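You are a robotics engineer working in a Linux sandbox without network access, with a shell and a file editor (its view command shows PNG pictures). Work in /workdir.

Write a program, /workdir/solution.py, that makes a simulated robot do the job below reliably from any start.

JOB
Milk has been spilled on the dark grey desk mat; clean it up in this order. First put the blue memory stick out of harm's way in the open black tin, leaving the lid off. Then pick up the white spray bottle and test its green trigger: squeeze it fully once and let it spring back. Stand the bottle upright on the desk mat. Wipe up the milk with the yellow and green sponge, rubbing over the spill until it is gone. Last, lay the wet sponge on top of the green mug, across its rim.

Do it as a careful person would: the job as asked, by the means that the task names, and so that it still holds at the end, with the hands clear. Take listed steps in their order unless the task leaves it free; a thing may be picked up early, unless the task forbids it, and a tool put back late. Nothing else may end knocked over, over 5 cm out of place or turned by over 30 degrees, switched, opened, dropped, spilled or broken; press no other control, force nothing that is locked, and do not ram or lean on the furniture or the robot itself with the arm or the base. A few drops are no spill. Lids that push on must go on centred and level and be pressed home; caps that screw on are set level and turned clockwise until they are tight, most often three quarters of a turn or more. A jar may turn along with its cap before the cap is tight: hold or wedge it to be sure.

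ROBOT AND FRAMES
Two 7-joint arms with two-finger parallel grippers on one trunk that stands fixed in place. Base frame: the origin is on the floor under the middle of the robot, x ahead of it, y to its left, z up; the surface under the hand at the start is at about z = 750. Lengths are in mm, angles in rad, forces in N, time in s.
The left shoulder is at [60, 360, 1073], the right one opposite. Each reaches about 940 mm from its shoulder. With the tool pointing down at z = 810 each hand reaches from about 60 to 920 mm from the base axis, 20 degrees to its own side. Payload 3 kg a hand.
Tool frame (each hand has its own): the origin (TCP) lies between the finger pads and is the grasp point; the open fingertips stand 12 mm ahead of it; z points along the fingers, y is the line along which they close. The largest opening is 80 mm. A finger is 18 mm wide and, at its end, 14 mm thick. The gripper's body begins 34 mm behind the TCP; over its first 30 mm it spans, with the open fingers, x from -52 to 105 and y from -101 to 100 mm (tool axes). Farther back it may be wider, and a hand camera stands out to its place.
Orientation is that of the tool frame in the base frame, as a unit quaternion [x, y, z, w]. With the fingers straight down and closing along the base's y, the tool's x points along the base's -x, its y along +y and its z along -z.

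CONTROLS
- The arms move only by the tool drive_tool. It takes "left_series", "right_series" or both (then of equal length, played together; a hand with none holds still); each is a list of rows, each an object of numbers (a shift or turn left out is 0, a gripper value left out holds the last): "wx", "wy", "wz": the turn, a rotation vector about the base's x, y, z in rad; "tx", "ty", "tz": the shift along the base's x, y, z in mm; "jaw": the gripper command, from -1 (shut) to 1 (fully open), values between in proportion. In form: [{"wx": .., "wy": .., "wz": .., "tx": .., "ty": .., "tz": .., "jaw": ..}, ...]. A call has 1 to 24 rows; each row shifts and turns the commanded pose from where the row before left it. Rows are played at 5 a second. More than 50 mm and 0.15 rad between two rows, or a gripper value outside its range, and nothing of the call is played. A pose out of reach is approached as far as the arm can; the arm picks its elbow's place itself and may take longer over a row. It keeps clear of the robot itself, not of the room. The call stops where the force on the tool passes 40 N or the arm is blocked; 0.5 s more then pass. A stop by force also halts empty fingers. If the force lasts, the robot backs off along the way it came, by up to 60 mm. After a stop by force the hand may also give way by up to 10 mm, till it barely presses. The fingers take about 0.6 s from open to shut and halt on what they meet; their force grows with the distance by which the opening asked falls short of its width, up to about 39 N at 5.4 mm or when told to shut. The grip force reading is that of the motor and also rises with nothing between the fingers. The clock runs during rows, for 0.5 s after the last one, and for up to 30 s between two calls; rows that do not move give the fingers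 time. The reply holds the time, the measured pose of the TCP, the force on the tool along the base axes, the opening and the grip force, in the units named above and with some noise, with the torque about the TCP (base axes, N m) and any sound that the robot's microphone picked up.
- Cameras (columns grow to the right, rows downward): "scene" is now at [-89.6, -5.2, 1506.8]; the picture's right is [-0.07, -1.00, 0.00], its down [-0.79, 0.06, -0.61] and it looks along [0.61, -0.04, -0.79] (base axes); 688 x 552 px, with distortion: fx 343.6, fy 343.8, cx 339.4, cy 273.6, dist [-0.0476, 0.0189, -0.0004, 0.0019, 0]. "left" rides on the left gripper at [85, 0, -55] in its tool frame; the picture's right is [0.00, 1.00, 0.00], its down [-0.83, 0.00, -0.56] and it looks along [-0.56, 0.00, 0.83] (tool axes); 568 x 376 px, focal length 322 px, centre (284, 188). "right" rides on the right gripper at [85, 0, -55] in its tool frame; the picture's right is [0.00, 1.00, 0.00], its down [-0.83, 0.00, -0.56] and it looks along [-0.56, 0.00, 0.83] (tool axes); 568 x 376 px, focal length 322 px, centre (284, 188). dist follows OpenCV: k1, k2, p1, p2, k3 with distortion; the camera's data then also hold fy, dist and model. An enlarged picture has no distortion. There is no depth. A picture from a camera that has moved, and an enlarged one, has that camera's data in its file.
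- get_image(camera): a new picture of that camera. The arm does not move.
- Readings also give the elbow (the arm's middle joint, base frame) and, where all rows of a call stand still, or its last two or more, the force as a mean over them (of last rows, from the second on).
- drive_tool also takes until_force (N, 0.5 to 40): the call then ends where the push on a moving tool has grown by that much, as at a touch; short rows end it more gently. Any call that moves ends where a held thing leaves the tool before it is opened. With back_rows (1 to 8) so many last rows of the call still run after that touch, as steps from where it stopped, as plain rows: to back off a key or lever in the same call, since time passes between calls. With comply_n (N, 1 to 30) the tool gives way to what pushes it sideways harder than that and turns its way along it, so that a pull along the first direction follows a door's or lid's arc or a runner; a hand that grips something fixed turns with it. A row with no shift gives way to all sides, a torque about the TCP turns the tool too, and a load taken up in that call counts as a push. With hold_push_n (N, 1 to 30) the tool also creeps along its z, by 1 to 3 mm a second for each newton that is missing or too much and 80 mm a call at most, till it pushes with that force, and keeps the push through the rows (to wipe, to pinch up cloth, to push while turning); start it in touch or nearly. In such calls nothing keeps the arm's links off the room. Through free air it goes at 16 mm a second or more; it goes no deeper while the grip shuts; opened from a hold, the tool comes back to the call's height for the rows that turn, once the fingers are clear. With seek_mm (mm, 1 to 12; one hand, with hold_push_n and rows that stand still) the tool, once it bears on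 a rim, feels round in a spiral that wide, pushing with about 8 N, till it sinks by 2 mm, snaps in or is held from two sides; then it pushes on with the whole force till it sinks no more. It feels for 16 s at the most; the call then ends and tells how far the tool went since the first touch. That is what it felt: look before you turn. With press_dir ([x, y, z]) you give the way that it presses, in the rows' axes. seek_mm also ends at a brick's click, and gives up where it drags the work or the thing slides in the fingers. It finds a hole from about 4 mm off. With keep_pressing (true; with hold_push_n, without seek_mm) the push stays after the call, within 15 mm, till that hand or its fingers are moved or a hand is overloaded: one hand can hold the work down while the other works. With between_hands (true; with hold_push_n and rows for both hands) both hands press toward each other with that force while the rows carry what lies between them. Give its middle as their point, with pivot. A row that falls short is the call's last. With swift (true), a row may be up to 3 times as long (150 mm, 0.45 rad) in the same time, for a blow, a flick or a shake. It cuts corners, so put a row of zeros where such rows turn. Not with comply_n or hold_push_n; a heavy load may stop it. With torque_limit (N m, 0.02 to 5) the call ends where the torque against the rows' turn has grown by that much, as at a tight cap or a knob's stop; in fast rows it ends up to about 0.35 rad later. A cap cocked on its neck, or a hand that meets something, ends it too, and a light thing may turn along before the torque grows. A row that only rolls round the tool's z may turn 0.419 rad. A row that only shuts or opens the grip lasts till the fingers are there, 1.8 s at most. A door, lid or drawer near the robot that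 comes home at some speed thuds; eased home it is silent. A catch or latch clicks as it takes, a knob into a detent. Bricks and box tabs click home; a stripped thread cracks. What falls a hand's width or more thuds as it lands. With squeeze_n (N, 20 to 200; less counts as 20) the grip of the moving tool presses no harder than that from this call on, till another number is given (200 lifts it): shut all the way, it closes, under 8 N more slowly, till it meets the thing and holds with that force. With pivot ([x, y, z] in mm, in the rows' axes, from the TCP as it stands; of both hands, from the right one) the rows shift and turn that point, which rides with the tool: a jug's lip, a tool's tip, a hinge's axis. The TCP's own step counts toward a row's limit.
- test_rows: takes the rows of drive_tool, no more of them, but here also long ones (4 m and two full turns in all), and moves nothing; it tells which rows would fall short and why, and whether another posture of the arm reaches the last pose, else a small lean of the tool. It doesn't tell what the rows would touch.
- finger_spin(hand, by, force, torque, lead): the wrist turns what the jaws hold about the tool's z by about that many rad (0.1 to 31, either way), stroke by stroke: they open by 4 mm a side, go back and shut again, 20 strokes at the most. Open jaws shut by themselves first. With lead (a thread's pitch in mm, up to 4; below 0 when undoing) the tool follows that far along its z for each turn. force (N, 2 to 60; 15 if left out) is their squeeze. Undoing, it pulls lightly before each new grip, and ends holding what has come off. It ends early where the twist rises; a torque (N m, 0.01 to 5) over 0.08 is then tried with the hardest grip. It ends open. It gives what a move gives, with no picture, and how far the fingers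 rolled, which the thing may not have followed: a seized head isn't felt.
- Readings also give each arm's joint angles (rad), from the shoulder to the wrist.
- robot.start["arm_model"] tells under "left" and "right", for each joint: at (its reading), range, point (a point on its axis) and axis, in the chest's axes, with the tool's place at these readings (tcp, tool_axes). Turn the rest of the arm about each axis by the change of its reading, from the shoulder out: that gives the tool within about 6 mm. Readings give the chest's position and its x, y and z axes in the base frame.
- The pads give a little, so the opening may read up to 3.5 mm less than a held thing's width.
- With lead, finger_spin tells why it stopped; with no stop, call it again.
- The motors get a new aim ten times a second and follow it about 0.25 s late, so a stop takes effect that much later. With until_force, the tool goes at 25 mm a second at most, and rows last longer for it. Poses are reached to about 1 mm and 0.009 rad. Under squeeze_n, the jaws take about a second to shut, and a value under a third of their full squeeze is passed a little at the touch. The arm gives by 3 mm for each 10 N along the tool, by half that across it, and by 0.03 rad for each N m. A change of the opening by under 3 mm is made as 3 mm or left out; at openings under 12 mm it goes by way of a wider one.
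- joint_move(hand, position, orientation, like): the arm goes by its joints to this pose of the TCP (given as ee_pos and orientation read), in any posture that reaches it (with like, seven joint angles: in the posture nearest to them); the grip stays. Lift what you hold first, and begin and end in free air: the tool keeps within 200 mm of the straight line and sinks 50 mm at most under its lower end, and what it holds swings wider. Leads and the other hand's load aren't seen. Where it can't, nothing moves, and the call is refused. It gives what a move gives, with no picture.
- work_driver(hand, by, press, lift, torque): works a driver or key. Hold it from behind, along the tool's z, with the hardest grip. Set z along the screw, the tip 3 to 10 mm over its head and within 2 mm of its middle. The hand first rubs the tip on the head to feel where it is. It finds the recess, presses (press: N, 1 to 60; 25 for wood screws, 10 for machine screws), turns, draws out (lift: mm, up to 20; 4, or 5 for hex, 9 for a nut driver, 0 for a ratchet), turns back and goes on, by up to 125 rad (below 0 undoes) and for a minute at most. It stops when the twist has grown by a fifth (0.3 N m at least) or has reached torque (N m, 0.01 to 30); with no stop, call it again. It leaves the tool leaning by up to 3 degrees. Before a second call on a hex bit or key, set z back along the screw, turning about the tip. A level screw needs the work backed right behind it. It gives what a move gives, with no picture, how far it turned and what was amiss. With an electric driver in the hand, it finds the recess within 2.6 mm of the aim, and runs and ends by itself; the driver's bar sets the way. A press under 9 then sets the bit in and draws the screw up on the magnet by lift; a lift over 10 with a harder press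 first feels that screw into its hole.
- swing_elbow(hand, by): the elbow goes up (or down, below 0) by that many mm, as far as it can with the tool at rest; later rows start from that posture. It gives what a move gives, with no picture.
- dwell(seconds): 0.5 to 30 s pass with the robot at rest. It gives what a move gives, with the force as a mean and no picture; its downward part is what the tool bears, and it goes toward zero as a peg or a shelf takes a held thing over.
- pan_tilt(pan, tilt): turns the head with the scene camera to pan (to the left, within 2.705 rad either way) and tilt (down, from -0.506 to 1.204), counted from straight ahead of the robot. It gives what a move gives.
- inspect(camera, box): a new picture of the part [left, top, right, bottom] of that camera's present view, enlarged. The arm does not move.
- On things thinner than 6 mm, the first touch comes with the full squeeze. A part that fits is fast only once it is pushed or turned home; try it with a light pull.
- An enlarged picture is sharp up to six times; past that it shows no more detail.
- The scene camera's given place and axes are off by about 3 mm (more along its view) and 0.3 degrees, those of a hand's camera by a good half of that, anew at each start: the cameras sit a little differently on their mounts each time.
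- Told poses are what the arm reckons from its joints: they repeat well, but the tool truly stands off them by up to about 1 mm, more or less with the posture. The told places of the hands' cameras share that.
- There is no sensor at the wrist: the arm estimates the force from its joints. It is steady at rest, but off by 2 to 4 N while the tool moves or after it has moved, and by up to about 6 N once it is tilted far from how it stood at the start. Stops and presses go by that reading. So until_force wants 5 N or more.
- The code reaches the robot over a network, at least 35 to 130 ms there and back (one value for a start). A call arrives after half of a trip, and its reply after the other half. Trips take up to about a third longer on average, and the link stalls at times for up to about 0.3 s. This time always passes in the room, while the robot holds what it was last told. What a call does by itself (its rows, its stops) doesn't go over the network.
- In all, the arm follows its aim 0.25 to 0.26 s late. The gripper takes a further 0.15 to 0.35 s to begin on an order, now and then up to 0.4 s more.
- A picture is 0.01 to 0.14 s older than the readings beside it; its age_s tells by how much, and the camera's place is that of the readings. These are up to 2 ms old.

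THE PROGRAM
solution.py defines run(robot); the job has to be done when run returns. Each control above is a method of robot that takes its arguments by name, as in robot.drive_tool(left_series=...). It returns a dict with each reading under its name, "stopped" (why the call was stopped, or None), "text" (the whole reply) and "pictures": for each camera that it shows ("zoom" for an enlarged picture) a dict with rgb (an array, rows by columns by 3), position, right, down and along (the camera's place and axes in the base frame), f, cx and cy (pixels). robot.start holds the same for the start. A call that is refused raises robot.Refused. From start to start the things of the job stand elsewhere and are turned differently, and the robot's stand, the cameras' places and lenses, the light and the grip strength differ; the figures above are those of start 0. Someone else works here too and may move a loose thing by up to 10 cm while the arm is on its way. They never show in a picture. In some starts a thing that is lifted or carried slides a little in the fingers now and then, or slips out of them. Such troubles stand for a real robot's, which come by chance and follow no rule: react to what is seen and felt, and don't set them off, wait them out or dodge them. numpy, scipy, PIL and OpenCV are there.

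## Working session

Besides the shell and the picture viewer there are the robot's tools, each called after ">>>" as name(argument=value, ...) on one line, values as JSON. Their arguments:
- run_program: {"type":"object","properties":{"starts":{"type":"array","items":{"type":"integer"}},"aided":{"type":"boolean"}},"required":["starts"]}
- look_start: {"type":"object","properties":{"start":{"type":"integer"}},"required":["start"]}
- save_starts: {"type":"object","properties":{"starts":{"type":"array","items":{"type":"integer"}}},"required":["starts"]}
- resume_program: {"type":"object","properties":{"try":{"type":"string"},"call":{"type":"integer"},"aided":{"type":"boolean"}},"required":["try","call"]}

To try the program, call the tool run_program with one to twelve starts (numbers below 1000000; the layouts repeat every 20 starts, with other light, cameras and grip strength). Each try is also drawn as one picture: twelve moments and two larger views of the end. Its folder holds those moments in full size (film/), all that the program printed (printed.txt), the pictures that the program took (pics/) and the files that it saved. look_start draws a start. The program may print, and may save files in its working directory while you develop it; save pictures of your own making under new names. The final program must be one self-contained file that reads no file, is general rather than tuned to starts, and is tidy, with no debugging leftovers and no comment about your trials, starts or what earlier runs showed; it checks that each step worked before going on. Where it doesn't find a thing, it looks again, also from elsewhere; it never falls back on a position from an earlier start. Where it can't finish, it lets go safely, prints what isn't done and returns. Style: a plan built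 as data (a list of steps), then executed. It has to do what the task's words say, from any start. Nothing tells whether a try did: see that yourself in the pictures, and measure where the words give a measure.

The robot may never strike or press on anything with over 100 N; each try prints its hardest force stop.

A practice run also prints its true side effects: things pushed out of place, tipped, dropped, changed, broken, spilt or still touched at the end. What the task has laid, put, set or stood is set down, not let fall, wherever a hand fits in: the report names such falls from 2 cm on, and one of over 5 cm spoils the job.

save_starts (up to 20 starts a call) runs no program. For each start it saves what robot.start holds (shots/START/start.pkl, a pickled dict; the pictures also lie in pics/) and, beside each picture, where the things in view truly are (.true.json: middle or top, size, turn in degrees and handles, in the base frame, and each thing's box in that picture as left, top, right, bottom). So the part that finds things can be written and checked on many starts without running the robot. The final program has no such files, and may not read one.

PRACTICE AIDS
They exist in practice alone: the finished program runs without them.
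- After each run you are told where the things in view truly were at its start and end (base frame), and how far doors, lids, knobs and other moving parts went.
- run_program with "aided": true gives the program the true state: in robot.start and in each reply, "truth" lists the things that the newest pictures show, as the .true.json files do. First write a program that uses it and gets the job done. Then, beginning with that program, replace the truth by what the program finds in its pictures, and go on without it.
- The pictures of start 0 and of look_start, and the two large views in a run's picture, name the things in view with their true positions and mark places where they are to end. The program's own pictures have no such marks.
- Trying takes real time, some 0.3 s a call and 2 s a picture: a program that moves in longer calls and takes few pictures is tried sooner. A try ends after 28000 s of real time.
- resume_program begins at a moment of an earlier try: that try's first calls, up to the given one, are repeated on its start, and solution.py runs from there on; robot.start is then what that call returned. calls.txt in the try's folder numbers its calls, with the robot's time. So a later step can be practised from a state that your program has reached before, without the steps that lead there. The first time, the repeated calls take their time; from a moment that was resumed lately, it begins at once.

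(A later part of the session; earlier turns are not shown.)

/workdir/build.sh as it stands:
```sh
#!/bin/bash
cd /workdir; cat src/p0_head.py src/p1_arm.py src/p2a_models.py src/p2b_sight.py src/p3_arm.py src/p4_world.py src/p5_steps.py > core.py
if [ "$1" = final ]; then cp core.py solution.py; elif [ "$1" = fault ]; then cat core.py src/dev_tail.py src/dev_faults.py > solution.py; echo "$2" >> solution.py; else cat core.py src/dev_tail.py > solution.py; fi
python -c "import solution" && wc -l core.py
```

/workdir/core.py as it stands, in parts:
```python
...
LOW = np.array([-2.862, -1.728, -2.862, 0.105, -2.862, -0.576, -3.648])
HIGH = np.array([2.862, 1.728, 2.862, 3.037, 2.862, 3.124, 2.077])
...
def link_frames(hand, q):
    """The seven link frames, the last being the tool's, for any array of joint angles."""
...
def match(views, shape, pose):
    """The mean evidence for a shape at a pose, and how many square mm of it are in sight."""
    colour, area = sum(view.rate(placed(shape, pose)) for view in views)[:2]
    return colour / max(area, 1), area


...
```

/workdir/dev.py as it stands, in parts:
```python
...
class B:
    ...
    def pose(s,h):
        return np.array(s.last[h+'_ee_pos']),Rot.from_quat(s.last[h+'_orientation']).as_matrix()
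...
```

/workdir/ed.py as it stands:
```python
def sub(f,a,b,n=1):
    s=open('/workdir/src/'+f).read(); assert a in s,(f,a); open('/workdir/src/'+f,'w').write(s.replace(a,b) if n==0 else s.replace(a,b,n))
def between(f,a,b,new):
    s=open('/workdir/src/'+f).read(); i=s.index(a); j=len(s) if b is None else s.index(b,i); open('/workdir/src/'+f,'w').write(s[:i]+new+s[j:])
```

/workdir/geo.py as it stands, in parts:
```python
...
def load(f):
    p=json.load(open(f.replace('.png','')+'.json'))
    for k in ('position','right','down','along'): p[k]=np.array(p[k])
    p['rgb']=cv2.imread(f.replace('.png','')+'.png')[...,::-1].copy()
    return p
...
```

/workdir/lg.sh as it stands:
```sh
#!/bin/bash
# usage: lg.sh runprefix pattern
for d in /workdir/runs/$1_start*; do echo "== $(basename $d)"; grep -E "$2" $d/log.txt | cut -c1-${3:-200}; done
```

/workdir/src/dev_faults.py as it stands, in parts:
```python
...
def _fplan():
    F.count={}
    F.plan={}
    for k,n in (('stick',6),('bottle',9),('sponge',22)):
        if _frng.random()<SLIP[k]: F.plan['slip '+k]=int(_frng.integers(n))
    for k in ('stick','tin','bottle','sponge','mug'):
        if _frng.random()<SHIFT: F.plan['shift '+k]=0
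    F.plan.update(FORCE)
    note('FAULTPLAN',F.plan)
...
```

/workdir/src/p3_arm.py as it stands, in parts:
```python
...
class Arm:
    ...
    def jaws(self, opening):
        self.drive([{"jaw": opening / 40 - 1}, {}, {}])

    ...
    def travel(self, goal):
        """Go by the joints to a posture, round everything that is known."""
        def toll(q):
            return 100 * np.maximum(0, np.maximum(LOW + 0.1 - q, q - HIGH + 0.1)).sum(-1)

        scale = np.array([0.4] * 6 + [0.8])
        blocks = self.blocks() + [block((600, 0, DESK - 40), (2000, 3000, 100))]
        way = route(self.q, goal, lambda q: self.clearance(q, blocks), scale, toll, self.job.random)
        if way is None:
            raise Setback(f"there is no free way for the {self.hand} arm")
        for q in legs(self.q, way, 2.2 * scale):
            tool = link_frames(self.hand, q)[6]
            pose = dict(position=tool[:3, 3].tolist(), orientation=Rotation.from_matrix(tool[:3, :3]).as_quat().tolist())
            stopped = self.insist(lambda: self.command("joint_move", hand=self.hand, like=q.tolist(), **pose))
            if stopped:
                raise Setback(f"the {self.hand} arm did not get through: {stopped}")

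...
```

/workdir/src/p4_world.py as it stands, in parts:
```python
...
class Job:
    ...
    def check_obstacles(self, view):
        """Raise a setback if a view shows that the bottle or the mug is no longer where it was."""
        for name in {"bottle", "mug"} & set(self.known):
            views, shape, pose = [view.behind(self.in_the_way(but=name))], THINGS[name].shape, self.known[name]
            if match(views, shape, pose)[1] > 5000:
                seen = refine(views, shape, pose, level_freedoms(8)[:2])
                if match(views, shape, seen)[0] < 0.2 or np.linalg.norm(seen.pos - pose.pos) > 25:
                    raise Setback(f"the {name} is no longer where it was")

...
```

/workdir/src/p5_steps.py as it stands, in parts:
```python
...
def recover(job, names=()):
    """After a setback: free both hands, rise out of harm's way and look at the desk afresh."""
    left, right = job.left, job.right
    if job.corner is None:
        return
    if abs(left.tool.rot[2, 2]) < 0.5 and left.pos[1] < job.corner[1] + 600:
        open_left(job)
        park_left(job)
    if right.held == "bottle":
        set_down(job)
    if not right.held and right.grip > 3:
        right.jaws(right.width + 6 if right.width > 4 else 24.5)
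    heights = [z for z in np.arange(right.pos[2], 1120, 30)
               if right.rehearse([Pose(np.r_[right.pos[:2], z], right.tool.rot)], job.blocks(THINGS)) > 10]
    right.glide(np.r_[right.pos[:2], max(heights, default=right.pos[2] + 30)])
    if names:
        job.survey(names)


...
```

View /workdir/viz/a.png

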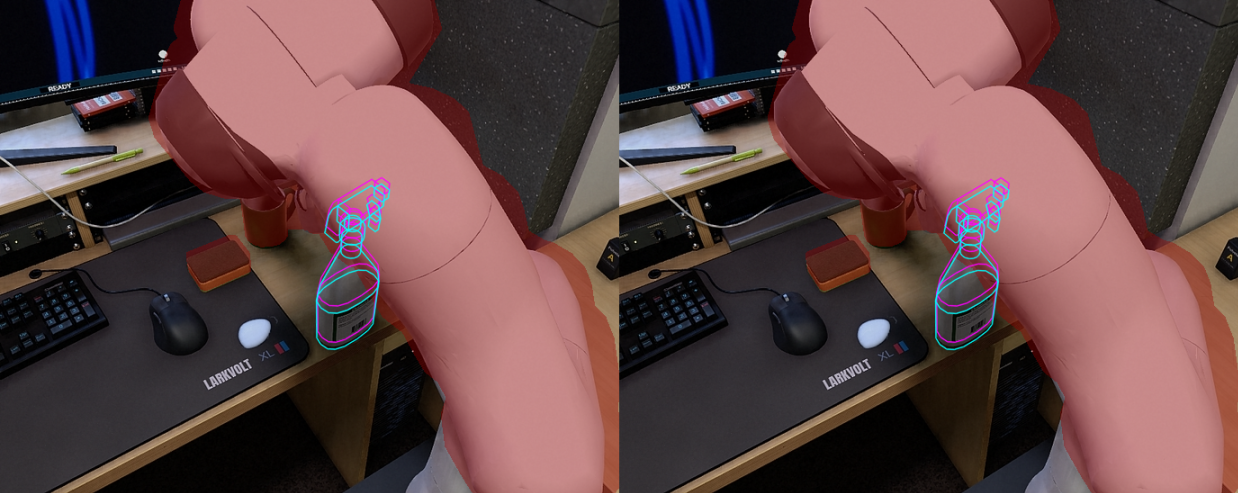

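```bash
cd /workdir && python - <<'E'
from ed import *
sub('p4_world.py','''                if match(views, shape, seen)[0] < 0.2 or np.linalg.norm(seen.pos - pose.pos) > 25:
''','''                evidence = match(views, shape, seen)[0]
                if evidence < -0.25 or (evidence > 0.3 and np.linalg.norm(seen.pos - pose.pos) > 25):
''')
sub('p3_arm.py','''        """Go by the joints to a posture, round everything that is known."""
        def toll(q):
            return 100 * np.maximum(0, np.maximum(LOW + 0.1 - q, q - HIGH + 0.1)).sum(-1)
''','''        """Go by the joints to a posture, round everything that is known and no higher than need be with a load."""
        def height(q):
            return link_frames(self.hand, q)[..., 6, 2, 3]

        def toll(q):
            strain = 100 * np.maximum(0, np.maximum(LOW + 0.1 - q, q - HIGH + 0.1)).sum(-1)
            return strain + bool(self.held) * np.maximum(0, height(q) - max(height(self.q), height(goal))) / 30
''')
sub('p5_steps.py','''    if not right.held and right.grip > 3:
        right.jaws(right.width + 6 if right.width > 4 else 24.5)
''','''    if not right.held and (right.grip > 3 or right.width < 20):
        right.jaws(max(right.width + 6, 24.5))
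''')
E
./build.sh fault "SLIP={'stick':0,'bottle':1,'sponge':1}; SHIFT=0.6"; sed -i "s/(('stick',6),('bottle',9),('sponge',22))/(('stick',3),('bottle',4),('sponge',4))/" src/dev_faults.py;  ./build.sh fault "SLIP={'stick':0.3,'bottle':1,'sponge':1}; SHIFT=0.6"
```

```text
1268 core.py
1268 core.py
```

>>> run_program(starts=[44,46,47,48,49,50], aided=true)

```text
start 44: the program ran to its end; ended at 319 s after 210 calls; force stops 0; side effects: none; picture: runs/024_start44/film.png
truly, at the start (base frame, mm): memory stick middle [698.0, -667.0, 754.0], turned 165.0 degrees; tin middle [493.0, -601.0, 758.0], turned -2.0 degrees; spray bottle middle [471.0, -468.0, 885.0], turned -96.0 degrees; spray bottle trigger middle [475.0, -431.0, 975.0], turned to -0.0 degrees (shut 0.0, open 20.0); desk mat middle [604.0, 114.0, 752.0], turned -90.0 degrees; sponge middle [650.0, -280.0, 770.0]; mug middle [682.0, -466.0, 797.0], turned -170.0 degrees; left mouse button middle [611.0, -157.0, 781.0], slid to -0.0 (shut 0.0, open 1.0); computer mouse middle [576.0, -167.0, 774.0], turned -88.0 degrees; mouse wheel middle [612.0, -171.0, 782.0], turned to -0.0 degrees (shut 0.0, open 360.0); number pad full stop key middle [650.0, -38.0, 777.0], slid to -0.0 (shut 0.0, open 4.0); right mouse button middle [612.0, -185.0, 779.0], slid to -0.0 (shut 0.0, open 1.0); number pad zero key middle [647.0, -9.0, 777.0], slid to -0.0 (shut 0.0, open 4.0); number pad enter key middle [661.0, -56.0, 777.0], slid to -0.0 (shut 0.0, open 4.0); right arrow key middle [644.0, 24.0, 777.0], slid to -0.0 (shut 0.0, open 4.0); number pad three key middle [669.0, -36.0, 777.0], slid to -0.0 (shut 0.0, open 4.0)
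truly, at the end (base frame, mm): memory stick middle [498.0, -601.0, 758.0], turned 44.0 degrees; tin middle [493.0, -601.0, 758.0], turned -2.0 degrees; spray bottle middle [514.0, 16.0, 889.0], turned 0.0 degrees; spray bottle trigger middle [477.0, 16.0, 979.0], turned to -0.0 degrees (shut 0.0, open 20.0); desk mat middle [604.0, 114.0, 752.0], turned -90.0 degrees; sponge middle [702.0, -464.0, 861.0]; mug middle [682.0, -466.0, 797.0], turned -170.0 degrees; system key middle [617.0, 325.0, 777.0], slid to -0.0 (shut 0.0, open 4.0); control key middle [615.0, 349.0, 777.0], slid to -0.0 (shut 0.0, open 4.0); alt key middle [619.0, 301.0, 777.0], slid to -0.0 (shut 0.0, open 4.0); shift key middle [634.0, 341.0, 777.0], slid to -0.0 (shut 0.0, open 4.0); letter z key middle [637.0, 310.0, 777.0], slid to -0.0 (shut 0.0, open 4.0); letter x key middle [639.0, 291.0, 777.0], slid to -0.0 (shut 0.0, open 4.0); letter c key middle [641.0, 272.0, 777.0], slid to -0.0 (shut 0.0, open 4.0); space key middle [625.0, 230.0, 777.0], slid to -0.0 (shut 0.0, open 4.0); letter a key middle [655.0, 322.0, 777.0], slid to -0.0 (shut 0.0, open 4.0)
truly, parts that move: spray bottle trigger turns from 0 (shut) to 20 (open) degrees: -0 at the start, -0 to 20 on the way, -0 at the end; left mouse button slides from 0 (shut) to 1 (open) mm: -0 at the start, -0 to -0 on the way, -0 at the end; mouse wheel turns from 0 (shut) to 360 (open) degrees: -0 at the start, -0 to -0 on the way, 0 at the end; number pad full stop key slides from 0 (shut) to 4 (open) mm: -0 at the start, -0 to -0 on the way, -0 at the end; right mouse button slides from 0 (shut) to 1 (open) mm: -0 at the start, -0 to -0 on the way, -0 at the end; number pad zero key slides from 0 (shut) to 4 (open) mm: -0 at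 the start, -0 to -0 on the way, -0 at the end; number pad enter key slides from 0 (shut) to 4 (open) mm: -0 at the start, -0 to -0 on the way, -0 at the end; right arrow key slides from 0 (shut) to 4 (open) mm: -0 at the start, -0 to -0 on the way, -0 at the end
The job is done.

start 46: the program ran to its end; ended at 305 s after 209 calls; force stops 0; side effects: none; picture: runs/024_start46/film.png
truly, at the start (base frame, mm): memory stick middle [598.0, -667.0, 754.0], turned 165.0 degrees; tin middle [416.0, -572.0, 758.0], turned -61.0 degrees; spray bottle middle [376.0, -438.0, 885.0], turned 5.0 degrees; spray bottle trigger middle [340.0, -442.0, 975.0], turned to -0.0 degrees (shut 0.0, open 20.0); desk mat middle [504.0, 114.0, 752.0], turned -90.0 degrees; sponge middle [550.0, -280.0, 770.0]; mug middle [594.0, -407.0, 797.0], turned 164.0 degrees; pen middle [746.0, -173.0, 912.0], turned -2.0 degrees; monitor power key middle [745.0, -316.0, 1027.0], slid to -0.0 (shut 0.0, open 2.0); number pad enter key middle [561.0, -56.0, 777.0], slid to -0.0 (shut 0.0, open 4.0); left mouse button middle [511.0, -157.0, 781.0], slid to -0.0 (shut 0.0, open 1.0); number pad full stop key middle [550.0, -38.0, 777.0], slid to -0.0 (shut 0.0, open 4.0); number pad plus key middle [599.0, -52.0, 778.0], slid to -0.0 (shut 0.0, open 4.0); number pad three key middle [569.0, -36.0, 777.0], slid to -0.0 (shut 0.0, open 4.0); mouse wheel middle [512.0, -171.0, 782.0], turned to -0.0 degrees (shut 0.0, open 360.0); number pad six key middle [587.0, -34.0, 777.0], slid to -0.0 (shut 0.0, open 4.0)
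truly, at the end (base frame, mm): memory stick middle [421.0, -580.0, 758.0], turned 31.0 degrees; tin middle [416.0, -572.0, 758.0], turned -61.0 degrees; spray bottle middle [415.0, 16.0, 889.0], turned 0.0 degrees; spray bottle trigger middle [378.0, 16.0, 979.0], turned to -0.0 degrees (shut 0.0, open 20.0); desk mat middle [504.0, 114.0, 752.0], turned -90.0 degrees; sponge middle [612.0, -413.0, 861.0]; mug middle [594.0, -407.0, 797.0], turned 164.0 degrees; system key middle [517.0, 325.0, 777.0], slid to -0.0 (shut 0.0, open 4.0); control key middle [515.0, 349.0, 777.0], slid to -0.0 (shut 0.0, open 4.0); alt key middle [519.0, 301.0, 777.0], slid to -0.0 (shut 0.0, open 4.0); shift key middle [534.0, 341.0, 777.0], slid to -0.0 (shut 0.0, open 4.0); letter z key middle [537.0, 310.0, 777.0], slid to -0.0 (shut 0.0, open 4.0); letter x key middle [539.0, 291.0, 777.0], slid to -0.0 (shut 0.0, open 4.0); letter c key middle [541.0, 272.0, 777.0], slid to -0.0 (shut 0.0, open 4.0); space key middle [525.0, 230.0, 777.0], slid to -0.0 (shut 0.0, open 4.0); letter a key middle [555.0, 322.0, 777.0], slid to -0.0 (shut 0.0, open 4.0)
truly, parts that move: spray bottle trigger turns from 0 (shut) to 20 (open) degrees: -0 at the start, -0 to 20 on the way, -0 at the end; monitor power key slides from 0 (shut) to 2 (open) mm: -0 at the start, -0 to -0 on the way, -0 at the end; number pad enter key slides from 0 (shut) to 4 (open) mm: -0 at the start, -0 to -0 on the way, -0 at the end; left mouse button slides from 0 (shut) to 1 (open) mm: -0 at the start, -0 to -0 on the way, -0 at the end; number pad full stop key slides from 0 (shut) to 4 (open) mm: -0 at the start, -0 to -0 on the way, -0 at the end; number pad plus key slides from 0 (shut) to 4 (open) mm: -0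 at the start, -0 to -0 on the way, -0 at the end; number pad three key slides from 0 (shut) to 4 (open) mm: -0 at the start, -0 to -0 on the way, -0 at the end; mouse wheel turns from 0 (shut) to 360 (open) degrees: -0 at the start, -0 to -0 on the way, 0 at the end
The job is done.

start 47: the program ran to its end; ended at 324 s after 224 calls; force stops 0; side effects: none; picture: runs/024_start47/film.png
truly, at the start (base frame, mm): memory stick middle [598.0, -717.0, 754.0], turned 165.0 degrees; tin middle [428.0, -633.0, 758.0], turned 57.0 degrees; spray bottle middle [458.0, -468.0, 885.0], turned 49.0 degrees; spray bottle trigger middle [434.0, -495.0, 975.0], turned to -0.0 degrees (shut 0.0, open 20.0); desk mat middle [504.0, 64.0, 752.0], turned -90.0 degrees; sponge middle [550.0, -330.0, 770.0]; mug middle [617.0, -522.0, 797.0], turned -87.0 degrees; tablet middle [784.0, 95.0, 1000.0], turned -90.0 degrees; curved monitor middle [831.0, 104.0, 1142.0], turned -90.0 degrees; audio interface power switch middle [732.0, -28.0, 821.0], turned to 12.0 degrees (shut -12.0, open 12.0); headphone level knob middle [728.0, -83.0, 823.0], turned to 0.0 degrees (shut 0.0, open 270.0); page up key middle [620.0, -19.0, 779.0], slid to -0.0 (shut 0.0, open 4.0); page down key middle [601.0, -21.0, 778.0], slid to -0.0 (shut 0.0, open 4.0); home key middle [618.0, 0.0, 779.0], slid to -0.0 (shut 0.0, open 4.0); number pad number lock key middle [622.0, -43.0, 779.0], slid to -0.0 (shut 0.0, open 4.0); end key middle [599.0, -2.0, 778.0], slid to -0.0 (shut 0.0, open 4.0)
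truly, at the end (base frame, mm): memory stick middle [427.0, -636.0, 758.0], turned 147.0 degrees; tin middle [429.0, -633.0, 758.0], turned 57.0 degrees; spray bottle middle [416.0, -35.0, 889.0], turned 0.0 degrees; spray bottle trigger middle [380.0, -35.0, 979.0], turned to -0.0 degrees (shut 0.0, open 20.0); desk mat middle [504.0, 64.0, 752.0], turned -90.0 degrees; sponge middle [616.0, -504.0, 861.0]; mug middle [617.0, -522.0, 797.0], turned -87.0 degrees; system key middle [517.0, 275.0, 777.0], slid to -0.0 (shut 0.0, open 4.0); control key middle [515.0, 299.0, 777.0], slid to -0.0 (shut 0.0, open 4.0); alt key middle [519.0, 252.0, 777.0], slid to -0.0 (shut 0.0, open 4.0); shift key middle [534.0, 291.0, 777.0], slid to -0.0 (shut 0.0, open 4.0); letter z key middle [537.0, 260.0, 777.0], slid to -0.0 (shut 0.0, open 4.0); letter x key middle [539.0, 241.0, 777.0], slid to -0.0 (shut 0.0, open 4.0); letter c key middle [541.0, 222.0, 777.0], slid to -0.0 (shut 0.0, open 4.0); space key middle [525.0, 180.0, 777.0], slid to -0.0 (shut 0.0, open 4.0); letter a key middle [555.0, 272.0, 777.0], slid to -0.0 (shut 0.0, open 4.0)
truly, parts that move: spray bottle trigger turns from 0 (shut) to 20 (open) degrees: -0 at the start, -0 to 20 on the way, -0 at the end; audio interface power switch turns from -12 (shut) to 12 (open) degrees: 12 at the start, 12 to 12 on the way, 12 at the end; headphone level knob turns from 0 (shut) to 270 (open) degrees: 0 at the start, 0 to 0 on the way, 0 at the end; page up key slides from 0 (shut) to 4 (open) mm: -0 at the start, -0 to -0 on the way, -0 at the end; page down key slides from 0 (shut) to 4 (open) mm: -0 at the start, -0 to -0 on the way, -0 at the end; home key slides from 0 (shut) to 4 (open) mm: -0 at the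 start, -0 to -0 on the way, -0 at the end; number pad number lock key slides from 0 (shut) to 4 (open) mm: -0 at the start, -0 to -0 on the way, -0 at the end; end key slides from 0 (shut) to 4 (open) mm: -0 at the start, -0 to -0 on the way, -0 at the end
The job is done.

start 48: the program ran to its end; ended at 338 s after 241 calls; force stops 1, the hardest at 40 N; side effects: none; picture: runs/024_start48/film.png
truly, at the start (base frame, mm): memory stick middle [648.0, -667.0, 754.0], turned 165.0 degrees; tin middle [496.0, -575.0, 758.0], turned -146.0 degrees; spray bottle middle [474.0, -431.0, 885.0], turned -20.0 degrees; spray bottle trigger middle [439.0, -419.0, 975.0], turned to -0.0 degrees (shut 0.0, open 20.0); desk mat middle [554.0, 114.0, 752.0], turned -90.0 degrees; sponge middle [600.0, -280.0, 770.0]; mug middle [666.0, -423.0, 797.0], turned 90.0 degrees; left mouse button middle [561.0, -157.0, 781.0], slid to -0.0 (shut 0.0, open 1.0); mouse wheel middle [562.0, -171.0, 782.0], turned to -0.0 degrees (shut 0.0, open 360.0); computer mouse middle [526.0, -167.0, 774.0], turned -88.0 degrees; number pad full stop key middle [600.0, -38.0, 777.0], slid to -0.0 (shut 0.0, open 4.0); right mouse button middle [562.0, -185.0, 779.0], slid to -0.0 (shut 0.0, open 1.0); number pad enter key middle [611.0, -56.0, 777.0], slid to -0.0 (shut 0.0, open 4.0); number pad zero key middle [597.0, -9.0, 777.0], slid to -0.0 (shut 0.0, open 4.0); number pad three key middle [619.0, -36.0, 777.0], slid to -0.0 (shut 0.0, open 4.0); number pad two key middle [617.0, -17.0, 777.0], slid to -0.0 (shut 0.0, open 4.0)
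truly, at the end (base frame, mm): memory stick middle [485.0, -582.0, 758.0], turned 125.0 degrees; tin middle [496.0, -576.0, 758.0], turned -146.0 degrees; spray bottle middle [463.0, 19.0, 889.0], turned 0.0 degrees; spray bottle trigger middle [426.0, 19.0, 979.0], turned to -0.0 degrees (shut 0.0, open 20.0); desk mat middle [554.0, 114.0, 752.0], turned -90.0 degrees; sponge middle [666.0, -441.0, 861.0]; mug middle [666.0, -423.0, 797.0], turned 90.0 degrees; system key middle [567.0, 325.0, 777.0], slid to -0.0 (shut 0.0, open 4.0); control key middle [565.0, 349.0, 777.0], slid to -0.0 (shut 0.0, open 4.0); alt key middle [569.0, 302.0, 777.0], slid to -0.0 (shut 0.0, open 4.0); shift key middle [584.0, 341.0, 777.0], slid to -0.0 (shut 0.0, open 4.0); letter z key middle [587.0, 310.0, 777.0], slid to -0.0 (shut 0.0, open 4.0); letter x key middle [589.0, 291.0, 777.0], slid to -0.0 (shut 0.0, open 4.0); letter c key middle [591.0, 272.0, 777.0], slid to -0.0 (shut 0.0, open 4.0); caps lock key middle [603.0, 348.0, 777.0], slid to -0.0 (shut 0.0, open 4.0); letter a key middle [605.0, 322.0, 777.0], slid to -0.0 (shut 0.0, open 4.0)
truly, parts that move: spray bottle trigger turns from 0 (shut) to 20 (open) degrees: -0 at the start, -0 to 20 on the way, -0 at the end; left mouse button slides from 0 (shut) to 1 (open) mm: -0 at the start, -0 to -0 on the way, -0 at the end; mouse wheel turns from 0 (shut) to 360 (open) degrees: -0 at the start, -0 to -0 on the way, -0 at the end; number pad full stop key slides from 0 (shut) to 4 (open) mm: -0 at the start, -0 to -0 on the way, -0 at the end; right mouse button slides from 0 (shut) to 1 (open) mm: -0 at the start, -0 to -0 on the way, -0 at the end; number pad enter key slides from 0 (shut) to 4 (open) mm: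 -0 at the start, -0 to -0 on the way, -0 at the end; number pad zero key slides from 0 (shut) to 4 (open) mm: -0 at the start, -0 to -0 on the way, -0 at the end; number pad three key slides from 0 (shut) to 4 (open) mm: -0 at the start, -0 to -0 on the way, -0 at the end
The job is done.

start 49: the program ran to its end; ended at 312 s after 218 calls; force stops 0; side effects: none; picture: runs/024_start49/film.png
truly, at the start (base frame, mm): memory stick middle [648.0, -717.0, 754.0], turned 165.0 degrees; tin middle [510.0, -786.0, 758.0], turned 87.0 degrees; spray bottle middle [455.0, -566.0, 885.0], turned 171.0 degrees; spray bottle trigger middle [492.0, -572.0, 975.0], turned to -0.0 degrees (shut 0.0, open 20.0); desk mat middle [554.0, 64.0, 752.0], turned -90.0 degrees; sponge middle [600.0, -330.0, 770.0]; mug middle [627.0, -522.0, 797.0], turned 5.0 degrees; down arrow key middle [592.0, -7.0, 777.0], slid to -0.0 (shut 0.0, open 4.0); right arrow key middle [594.0, -26.0, 777.0], slid to -0.0 (shut 0.0, open 4.0); left arrow key middle [590.0, 12.0, 777.0], slid to -0.0 (shut 0.0, open 4.0); number pad zero key middle [597.0, -59.0, 777.0], slid to -0.0 (shut 0.0, open 4.0); second control key middle [588.0, 38.0, 777.0], slid to -0.0 (shut 0.0, open 4.0); up arrow key middle [611.0, -5.0, 777.0], slid to -0.0 (shut 0.0, open 4.0); number pad one key middle [615.0, -48.0, 777.0], slid to -0.0 (shut 0.0, open 4.0); menu key middle [586.0, 62.0, 777.0], slid to -0.0 (shut 0.0, open 4.0); number pad full stop key middle [600.0, -88.0, 777.0], slid to -0.0 (shut 0.0, open 4.0)
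truly, at the end (base frame, mm): memory stick middle [513.0, -779.0, 758.0], turned -2.0 degrees; tin middle [512.0, -786.0, 758.0], turned 87.0 degrees; spray bottle middle [469.0, -33.0, 889.0], turned 0.0 degrees; spray bottle trigger middle [432.0, -33.0, 979.0], turned to -0.0 degrees (shut 0.0, open 20.0); desk mat middle [554.0, 64.0, 752.0], turned -90.0 degrees; sponge middle [609.0, -523.0, 861.0]; mug middle [627.0, -522.0, 797.0], turned 5.0 degrees; system key middle [567.0, 275.0, 777.0], slid to -0.0 (shut 0.0, open 4.0); control key middle [565.0, 299.0, 777.0], slid to -0.0 (shut 0.0, open 4.0); alt key middle [569.0, 251.0, 777.0], slid to -0.0 (shut 0.0, open 4.0); shift key middle [584.0, 291.0, 777.0], slid to -0.0 (shut 0.0, open 4.0); letter z key middle [587.0, 260.0, 777.0], slid to -0.0 (shut 0.0, open 4.0); letter x key middle [589.0, 241.0, 777.0], slid to -0.0 (shut 0.0, open 4.0); letter c key middle [591.0, 222.0, 777.0], slid to -0.0 (shut 0.0, open 4.0); caps lock key middle [603.0, 298.0, 777.0], slid to -0.0 (shut 0.0, open 4.0); letter a key middle [605.0, 272.0, 777.0], slid to -0.0 (shut 0.0, open 4.0)
truly, parts that move: spray bottle trigger turns from 0 (shut) to 20 (open) degrees: -0 at the start, -0 to 20 on the way, -0 at the end; down arrow key slides from 0 (shut) to 4 (open) mm: -0 at the start, -0 to -0 on the way, -0 at the end; right arrow key slides from 0 (shut) to 4 (open) mm: -0 at the start, -0 to -0 on the way, -0 at the end; left arrow key slides from 0 (shut) to 4 (open) mm: -0 at the start, -0 to -0 on the way, -0 at the end; number pad zero key slides from 0 (shut) to 4 (open) mm: -0 at the start, -0 to -0 on the way, -0 at the end; second control key slides from 0 (shut) to 4 (open) mm: -0 at the start, -0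 to -0 on the way, -0 at the end; up arrow key slides from 0 (shut) to 4 (open) mm: -0 at the start, -0 to -0 on the way, -0 at the end; number pad one key slides from 0 (shut) to 4 (open) mm: -0 at the start, -0 to -0 on the way, -0 at the end
The job is done.

start 50: the program ran to its end; ended at 274 s after 186 calls; force stops 0; side effects: none; picture: runs/024_start50/film.png
truly, at the start (base frame, mm): memory stick middle [648.0, -667.0, 754.0], turned 165.0 degrees; tin middle [461.0, -532.0, 758.0], turned 139.0 degrees; spray bottle middle [464.0, -405.0, 885.0], turned -36.0 degrees; spray bottle trigger middle [434.0, -383.0, 975.0], turned to -0.0 degrees (shut 0.0, open 20.0); desk mat middle [554.0, 114.0, 752.0], turned -90.0 degrees; sponge middle [600.0, -280.0, 770.0]; mug middle [609.0, -463.0, 797.0], turned 79.0 degrees; number pad full stop key middle [600.0, -38.0, 777.0], slid to -0.0 (shut 0.0, open 4.0); number pad zero key middle [597.0, -9.0, 777.0], slid to -0.0 (shut 0.0, open 4.0); number pad enter key middle [611.0, -56.0, 777.0], slid to -0.0 (shut 0.0, open 4.0); number pad two key middle [617.0, -17.0, 777.0], slid to -0.0 (shut 0.0, open 4.0); number pad three key middle [619.0, -36.0, 777.0], slid to -0.0 (shut 0.0, open 4.0); right arrow key middle [594.0, 24.0, 777.0], slid to -0.0 (shut 0.0, open 4.0); number pad one key middle [615.0, 2.0, 777.0], slid to -0.0 (shut 0.0, open 4.0); down arrow key middle [592.0, 43.0, 777.0], slid to -0.0 (shut 0.0, open 4.0); number pad five key middle [636.0, -15.0, 777.0], slid to -0.0 (shut 0.0, open 4.0)
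truly, at the end (base frame, mm): memory stick middle [458.0, -531.0, 758.0], turned 49.0 degrees; tin middle [461.0, -532.0, 758.0], turned 139.0 degrees; spray bottle middle [463.0, 17.0, 889.0], turned 0.0 degrees; spray bottle trigger middle [427.0, 17.0, 979.0], turned to -0.0 degrees (shut 0.0, open 20.0); desk mat middle [554.0, 114.0, 752.0], turned -90.0 degrees; sponge middle [604.0, -481.0, 861.0]; mug middle [609.0, -463.0, 797.0], turned 79.0 degrees; system key middle [567.0, 325.0, 777.0], slid to -0.0 (shut 0.0, open 4.0); control key middle [565.0, 349.0, 777.0], slid to -0.0 (shut 0.0, open 4.0); alt key middle [569.0, 302.0, 777.0], slid to -0.0 (shut 0.0, open 4.0); shift key middle [584.0, 341.0, 777.0], slid to -0.0 (shut 0.0, open 4.0); letter z key middle [587.0, 310.0, 777.0], slid to -0.0 (shut 0.0, open 4.0); letter x key middle [589.0, 291.0, 777.0], slid to -0.0 (shut 0.0, open 4.0); letter c key middle [591.0, 273.0, 777.0], slid to -0.0 (shut 0.0, open 4.0); space key middle [575.0, 230.0, 777.0], slid to -0.0 (shut 0.0, open 4.0); caps lock key middle [603.0, 348.0, 777.0], slid to -0.0 (shut 0.0, open 4.0)
truly, parts that move: spray bottle trigger turns from 0 (shut) to 20 (open) degrees: -0 at the start, -0 to 20 on the way, -0 at the end; number pad full stop key slides from 0 (shut) to 4 (open) mm: -0 at the start, -0 to -0 on the way, -0 at the end; number pad zero key slides from 0 (shut) to 4 (open) mm: -0 at the start, -0 to -0 on the way, -0 at the end; number pad enter key slides from 0 (shut) to 4 (open) mm: -0 at the start, -0 to -0 on the way, -0 at the end; number pad two key slides from 0 (shut) to 4 (open) mm: -0 at the start, -0 to -0 on the way, -0 at the end; number pad three key slides from 0 (shut) to 4 (open) mm: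 -0 at the start, -0 to -0 on the way, -0 at the end; right arrow key slides from 0 (shut) to 4 (open) mm: -0 at the start, -0 to -0 on the way, -0 at the end; number pad one key slides from 0 (shut) to 4 (open) mm: -0 at the start, -0 to -0 on the way, -0 at the end
The job is done.
```

```bash
cd /workdir && ./lg.sh 024 'FAULT |SETBACK|MOVED|CRASH|NOTFOUND|SOUND' 120
```

```text
== 024_start44
 19 FAULT shift stick [43. 24.  0.]
 37 FAULT shift tin [-74.  -16.9   0. ]
 43 find tin 30 ev 0.85 2715 NOTFOUND
 43 SETBACK the tin is not to be seen
 60 MOVED stick [ 494. -602.  767.] -> [ 498. -601.  758.] -0.8 tilt 90
 64 FAULT shift bottle [-90.7 -18.9   0. ]
 65 MOVED bottle [ 470.7 -470.5  750. ] -> [ 538.4 -389.4  754. ] 1.34 tilt 7
 66 MOVED bottle [ 538.4 -389.4  754. ] -> [ 529.4 -377.4  751. ] 1.34 tilt 1
 70 SETBACK the bottle is no longer where it was
 87 FAULT slip bottle drive_tool [ 532.2 -382.6  999.9]
 90 SETBACK the bottle slipped out of the fingers
137 FAULT shift sponge [-30.6  32.6   0. ]
155 FAULT slip sponge joint_move [ 650.7 -282.4  833.2]
158 SETBACK the sponge slipped out of the fingers
196 MOVED stick [ 498. -601.  758.] -> [ 651. -653.  754.] 1.43 tilt 90
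199 MOVED stick [ 651. -653.  754.] -> [ 498. -601.  758.] -0.8 tilt 90
== 024_start46
 45 FAULT shift bottle [-78.2  20.8   0. ]
 51 SETBACK the bottle is no longer where it was
 67 FAULT slip bottle drive_tool [ 378.3 -437.5  999.6]
 70 SETBACK the bottle slipped out of the fingers
 89 SETBACK the bottle slipped out of the fingers
134 FAULT shift sponge [-23.6  21.1   0. ]
151 FAULT slip sponge drive_tool [ 550.1 -278.9  779. ]
154 SETBACK the sponge slipped out of the fingers
== 024_start47
 19 FAULT shift stick [-15.  -79.2   0. ]
 24 find stick 30 ev -0.61 474 NOTFOUND
 24 SETBACK the stick is not to be seen
 45 FAULT shift tin [-23.8 -55.3   0. ]
 50 find tin 30 ev 0.19 4768 NOTFOUND
 50 SETBACK the tin is not to be seen
 70 FAULT shift bottle [-56.  -30.6   0. ]
 76 SETBACK the bottle is no longer where it was
 92 FAULT slip bottle drive_tool [ 458.9 -467.6  999.2]
 95 SETBACK the bottle slipped out of the fingers
140 FAULT shift sponge [ 11.7 -68.9   0. ]
157 FAULT slip sponge joint_move [ 547.9 -334.3  832.1]
160 SETBACK the sponge slipped out of the fingers
197 FAULT shift mug [-37.9  -4.9   0. ]
203 SETBACK the mug is no longer where it was
== 024_start48
 19 FAULT shift stick [26.4  0.1  0. ]
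 36 FAULT shift tin [-19.8 -21.    0. ]
 50 FAULT shift bottle [26.2 84.1  0. ]
 76 SETBACK the bottle slipped out of the fingers
 95 SETBACK the bottle slipped out of the fingers
112 FAULT slip bottle drive_tool [ 449.6 -393.   999.7]
115 SETBACK the bottle slipped out of the fingers
160 FAULT shift sponge [-81.1  -2.2   0. ]
176 FAULT slip sponge drive_tool [ 602.6 -279.8  779.5]
179 SETBACK the sponge slipped out of the fingers
216 FAULT shift mug [-33.8  50.4   0. ]
220 SETBACK the mug is no longer where it was
== 024_start49
 19 FAULT shift stick [82.7  9.5  0. ]
 19 SETBACK there is no room for the hand
 39 FAULT shift tin [14.3 17.6  0. ]
 55 MOVED stick [ 512. -778.  762.] -> [ 513. -779.  758.] -1.61 tilt 90
 59 FAULT shift bottle [ 15.3 -60.8   0. ]
 67 SETBACK the bottle is no longer where it was
 89 FAULT slip bottle drive_tool [ 407.6 -182.3 1043.8]
 92 SETBACK the bottle slipped out of the fingers
137 FAULT shift sponge [61.1 65.1  0. ]
152 FAULT slip sponge drive_tool [ 600.  -329.5  778.8]
155 SETBACK the sponge slipped out of the fingers
192 FAULT shift mug [63.1 66.8  0. ]
198 SETBACK the mug is no longer where it was
== 024_start50
 19 FAULT shift stick [ 87.3 -13.1   0. ]
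 19 SETBACK there is no room for the hand
 38 FAULT shift tin [43.  72.5  0. ]
 38 SETBACK there is no room for the hand
 57 FAULT shift bottle [ 84.5 -15.2   0. ]
 77 FAULT slip bottle drive_tool [ 386.8 -117.7 1045.8]
 80 SETBACK the bottle slipped out of the fingers
141 FAULT slip sponge drive_tool [ 446.7 -269.8  825.1]
158 FAULT shift mug [-8.5 58.   0. ]
164 SETBACK the mug is no longer where it was
```

```bash
cd /workdir && cut -c1-165 runs/024_start48/log.txt | awk '$1>=50 && $1<=135' | grep -v -E "find (mug|sponge)|corner"; echo; cut -c1-165 runs/024_start46/log.txt | awk '$1>=60 && $1<=112' | grep -v -E "find (mug|sponge)|corner"
```

```text
 50 FAULT shift bottle [26.2 84.1  0. ]
 50 choose [0] [ 502.2 -345.1 1000. ] z [   0.    0. -100.] room 221 [ 0.  -0.3  0.   2.4  0.   1.1  0.4]
 56 find bottle 30 ev 0.67 12567 [ 475.1 -431.5  750. ] -14  err [-1.3  0.4  0. ] -174.5
 56 choose [0] [ 475.1 -431.5 1000. ] z [   0.    0. -100.] room 200 [-0.2 -0.4 -0.   2.4 -0.   1.1 -3.1]
 61 find bottle 30 ev 0.77 6896 [ 475.2 -430.5  750. ] 160  err [-1.1  1.3  0. ] 0.2
 61 choose [0] [ 475.2 -430.5 1000. ] z [   0.    0. -100.] room 247 [-0.2 -0.4  0.   2.4  0.   1.1  0.2]
 66 find bottle 30 ev 1.18 5720 [ 475.  -430.1  750. ] 160  err [-1.4  1.8  0. ] 0.3
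 70 down bottle [-0.1 -0.6 -0.4] ev 2.77 327 grip at [  0.   0. 250.]
 72 take bottle 23.9 36.1
 74 load right bottle ev 2.48 812 shift [0.  0.  0.2] turn [0. 0. 0.] err [-1.3 -0.7  0.5] 0.5 head [-1.   0.7  0.5]
 74 route [  41.3   32.3 1044.1] 154 [  31.5  219.  1046.6] 164 [ 105.9  346.  1041.5] 180
 75 STOP drive_tool stopped in row 5 (right hand): the held thing left the tool; [ 435.5 -352.3 1042.6] 0.0 24.7
 76 SETBACK the bottle slipped out of the fingers
 78 choose [0] [ 394.2 -550.8 1150. ] z [   0.    0. -100.] room 112 [-0.5 -0.6  0.   2.4  0.   1.3 -0.5]
 82 find bottle None ev 0.97 25506 [ 456.  -393.4  750. ] 159  err [-0.3  2.5  0. ] -0.3
 83 choose [0] [ 456.  -393.4 1000. ] z [   0.    0. -100.] room 247 [-0.1 -0.5  0.   2.5  0.   1.1  0.3]
 87 find bottle 30 ev 1.15 5728 [ 456.  -394.5  750. ] 160  err [-0.3  1.4  0. ] 0.7
 91 down bottle [-0.1 -0.4  0.5] ev 2.82 326 grip at [  0.   0. 250.]
 93 take bottle 23.9 35.8
 94 STOP drive_tool stopped in row 5 (right hand): the held thing left the tool; [ 455.9 -394.5 1042.3] 0.0 25.2
 95 SETBACK the bottle slipped out of the fingers
 97 choose [0] [ 394.2 -550.8 1150. ] z [   0.    0. -100.] room 112 [-0.5 -0.6  0.   2.4  0.   1.3 -0.5]
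101 find bottle None ev 0.95 25431 [ 449.4 -391.5  750. ] 158  err [0.1 3.4 0. ] -0.3
102 choose [0] [ 449.4 -391.5 1000. ] z [   0.    0. -100.] room 247 [-0.1 -0.5  0.   2.5  0.   1.1  0.3]
106 find bottle 30 ev 1.13 5752 [ 449.2 -392.9  750. ] 159  err [-0.1  2.   0. ] 0.8
110 down bottle [ 0.1  0.1 -0.2] ev 2.80 327 grip at [  0.   0. 250.]
112 take bottle 23.9 36.1
112 FAULT slip bottle drive_tool [ 449.6 -393.   999.7]
115 SETBACK the bottle slipped out of the fingers
117 choose [0] [ 394.2 -550.8 1150. ] z [   0.    0. -100.] room 112 [-0.5 -0.6  0.   2.4  0.   1.3 -0.5]
121 find bottle None ev 0.96 25475 [ 449.1 -391.9  750. ] 158  err [-0.2  3.   0. ] -0.0
122 choose [0] [ 449.1 -391.9 1000. ] z [   0.    0. -100.] room 247 [-0.1 -0.5  0.   2.5  0.   1.1  0.3]
126 find bottle 30 ev 1.14 5740 [ 449.2 -393.5  750. ] 159  err [-0.2  1.5  0. ] 1.0
130 down bottle [ 0.   0.4 -1. ] ev 2.80 328 grip at [  0.   0. 250.]
132 take bottle 23.9 36.1
134 load right bottle ev 2.51 823 shift [ 0.   0.  -0.4] turn [0. 0. 0.] err [-2.   1.9 -0.1] 0.1 head [-0.9  1.  -0.1]
134 route [  40.9   37.6 1044.9] 162 [  32.4  213.5 1047. ] 168 [ 106.8  346.  1041.4] 180

 61 find bottle 30 ev 1.08 5695 [ 378.  -437.1  750. ] -175  err [-0.5  0.7  0. ] 0.2
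 65 down bottle [ 0.1 -0.3 -0.6] ev 2.49 328 grip at [  0.   0. 250.]
 67 take bottle 23.9 36.3
 67 FAULT slip bottle drive_tool [ 378.3 -437.5  999.6]
 70 SETBACK the bottle slipped out of the fingers
 72 choose [0] [ 345.1 -553.4 1150. ] z [   0.    0. -100.] room 112 [-0.6 -0.7  0.   2.5  0.   1.3 -0.6]
 76 find bottle None ev 0.98 25469 [ 376.1 -436.1  750. ] -174  err [-0.4  1.7  0. ] 1.0
 77 choose [0] [ 376.1 -436.1 1000. ] z [   0.    0. -100.] room 247 [-0.2 -0.7  0.   2.7  0.   1.2 -0.3]
 81 find bottle 30 ev 1.10 5672 [ 375.7 -436.9  750. ] -175  err [-0.8  0.8  0. ] 0.3
 85 down bottle [ 0.4 -0.4  0.4] ev 2.55 325 grip at [  0.   0. 250.]
 87 take bottle 23.9 36.2
 89 SETBACK the bottle slipped out of the fingers
 91 choose [0] [ 345.1 -553.4 1150. ] z [   0.    0. -100.] room 112 [-0.6 -0.7  0.   2.5  0.   1.3 -0.6]
 95 find bottle None ev 0.99 25325 [ 376.8 -439.3  750. ] -173  err [-0.7  1.4  0. ] 1.0
 96 choose [0] [ 376.8 -439.3 1000. ] z [   0.    0. -100.] room 247 [-0.2 -0.7  0.   2.7  0.   1.2 -0.4]
100 find bottle 30 ev 1.11 5711 [ 376.3 -440.   750. ] -174  err [-1.2  0.8  0. ] 0.5
104 down bottle [-0.4 -0.1  0.6] ev 2.58 322 grip at [  0.   0. 250.]
106 take bottle 23.9 35.8
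108 load right bottle ev 2.38 775 shift [0.  0.  0.2] turn [0. 0. 0.] err [-1.3  1.6 -0.6] 0.5 head [-1.2  0.6 -0.6]
108 route [  41.   -30.1 1042.2] -170 [  30.   208.5 1045.6] -173 [ 106.3  346.  1042.5] 180
112 load right bottle ev 2.53 777 shift [ 0.   0.  -0.6] turn [0. 0. 0.] err [-1.3 -0.4 -0.3] 0.1 head [-2.2  0.  -0.3]
```

```bash
cd /workdir && grep -E "passed|blocked" runs/024*/log.txt | cut -c1-200; cut -c1-165 runs/024_start48/log.txt | awk '$1>=19 && $1<=50' | grep -v -E "find (mug|sponge)|corner"; grep -h "release stick" runs/02[0-4]*/log.txt
```

```text
runs/024_start48/log.txt: 46 STOP drive_tool stopped in row 2 (right hand): the force on the tool passed  [ 499.1 -572.4  766.4] 20.1 0.4
 19 FAULT shift stick [26.4  0.1  0. ]
 19 choose [5] [ 675.4 -661.2  764. ] z [   0.    0. -100.] room 22 [-0.5  0.7 -0.   1.7  0.   0.8 -1.8]
 25 find stick 30 ev 0.86 1089 [ 648.2 -666.   754. ] 76  err [0.2 1.  0. ] 1.4
 25 choose [5] [ 650.3 -651.   764. ] z [   0.    0. -100.] room 26 [-0.5  0.6  0.   1.8 -0.   0.8 -1.8]
 29 find stick 30 ev 0.89 1055 [ 647.9 -665.7  754. ] 76  err [-0.1  1.3  0. ] 0.6
 33 down stick [-0.2  0.  -1.1] ev 0.84 925 grip at [15.   1.5 10. ]
 35 take stick 17.1 35.9
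 36 FAULT shift tin [-19.8 -21.    0. ]
 36 choose [342] [ 487.6 -586.1  766. ] z [   0.    0. -100.] room 45 [-1.7  0.6  1.1  2.4 -1.   0.7 -0.4]
 42 find tin 30 ev 0.67 5311 [ 496.6 -574.7  750. ] 34  err [0.6 0.3 0. ] -0.4
 45 release stick [ 499.2 -572.3  766.4] [ 487.9 -579.8  757.4] [-1.1, -0.1, 3.6]
 46 STOP drive_tool stopped in row 2 (right hand): the force on the tool passed  [ 499.1 -572.4  766.4] 20.1 0.4
 49 find tin 10 ev 0.78 8673 [ 496.3 -574.6  750. ] -146  err [0.3 1.4 0. ] -0.2
 49 find stick 30 ev 0.95 1057 [ 484.9 -581.   758. ] 34  err [-0.1  1.   0. ] -0.5
 49 ===== squeeze_trigger 55.5 cpu 11
 50 FAULT shift bottle [26.2 84.1  0. ]
 50 choose [0] [ 502.2 -345.1 1000. ] z [   0.    0. -100.] room 221 [ 0.  -0.3  0.   2.4  0.   1.1  0.4]
 40 release stick [ 429.  -594.2  767.7] [ 421.6 -581.   761.2] [2.6, 1.4, 0.0]
 41 release stick [ 445.6 -616.2  767.6] [ 435.4 -625.5  757.8] [-0.3, -1.7, 0.9]
 41 release stick [ 508.4 -794.5  774.4] [ 509.1 -779.8  761.6] [0.2, -0.6, 2.4]
 41 release stick [ 527.1 -620.9  766.9] [ 514.9 -626.   757.5] [-0.2, -0.4, 0.6]
 40 release stick [ 546.  -607.   766.6] [ 558.2 -600.2  757.9] [0.2, -2.1, 2.1]
 40 release stick [ 574.7 -616.4  768.3] [ 561.4 -608.7  760.5] [0.5, 0.8, 0.0]
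 41 release stick [ 485.3 -582.5  769. ] [ 496.7 -575.   758.4] [-1.1, -0.8, 2.4]
 41 release stick [ 585.  -722.1  770.5] [ 593.4 -736.8  768.6] [-2.2, 1.6, 1.5]
 40 release stick [ 428.4 -593.5  768.2] [ 421.4 -581.2  761.1] [3.0, -0.6, 1.1]
 91 release stick [ 502.8 -508.1  771.8] [ 498.8 -510.7  762.8] [0.1, 1.1, 2.4]
102 release stick [ 511.8 -613.8  779.4] [ 499.  -605.1  769.5] [-0.4, 0.8, -1.2]
 59 release stick [ 506.7 -609.6  779.4] [ 495.  -602.3  769.6] [-0.7, -0.5, -0.6]
 40 release stick [ 428.3 -593.7  768.1] [ 420.7 -580.2  760.6] [-1.4, 0.6, -0.4]
 65 release stick [ 434.1 -624.5  767.6] [ 426.9 -635.5  758.1] [-0.3, 0.0, -0.1]
 45 release stick [ 499.2 -572.3  766.4] [ 487.9 -579.8  757.4] [-1.1, -0.1, 3.6]
 54 release stick [ 511.4 -792.2  774.8] [ 512.  -780.1  762. ] [-2.0, -0.8, 4.1]
 52 release stick [ 469.3 -539.3  766.7] [ 460.  -531.3  758. ] [1.7, -1.4, 2.7]
```

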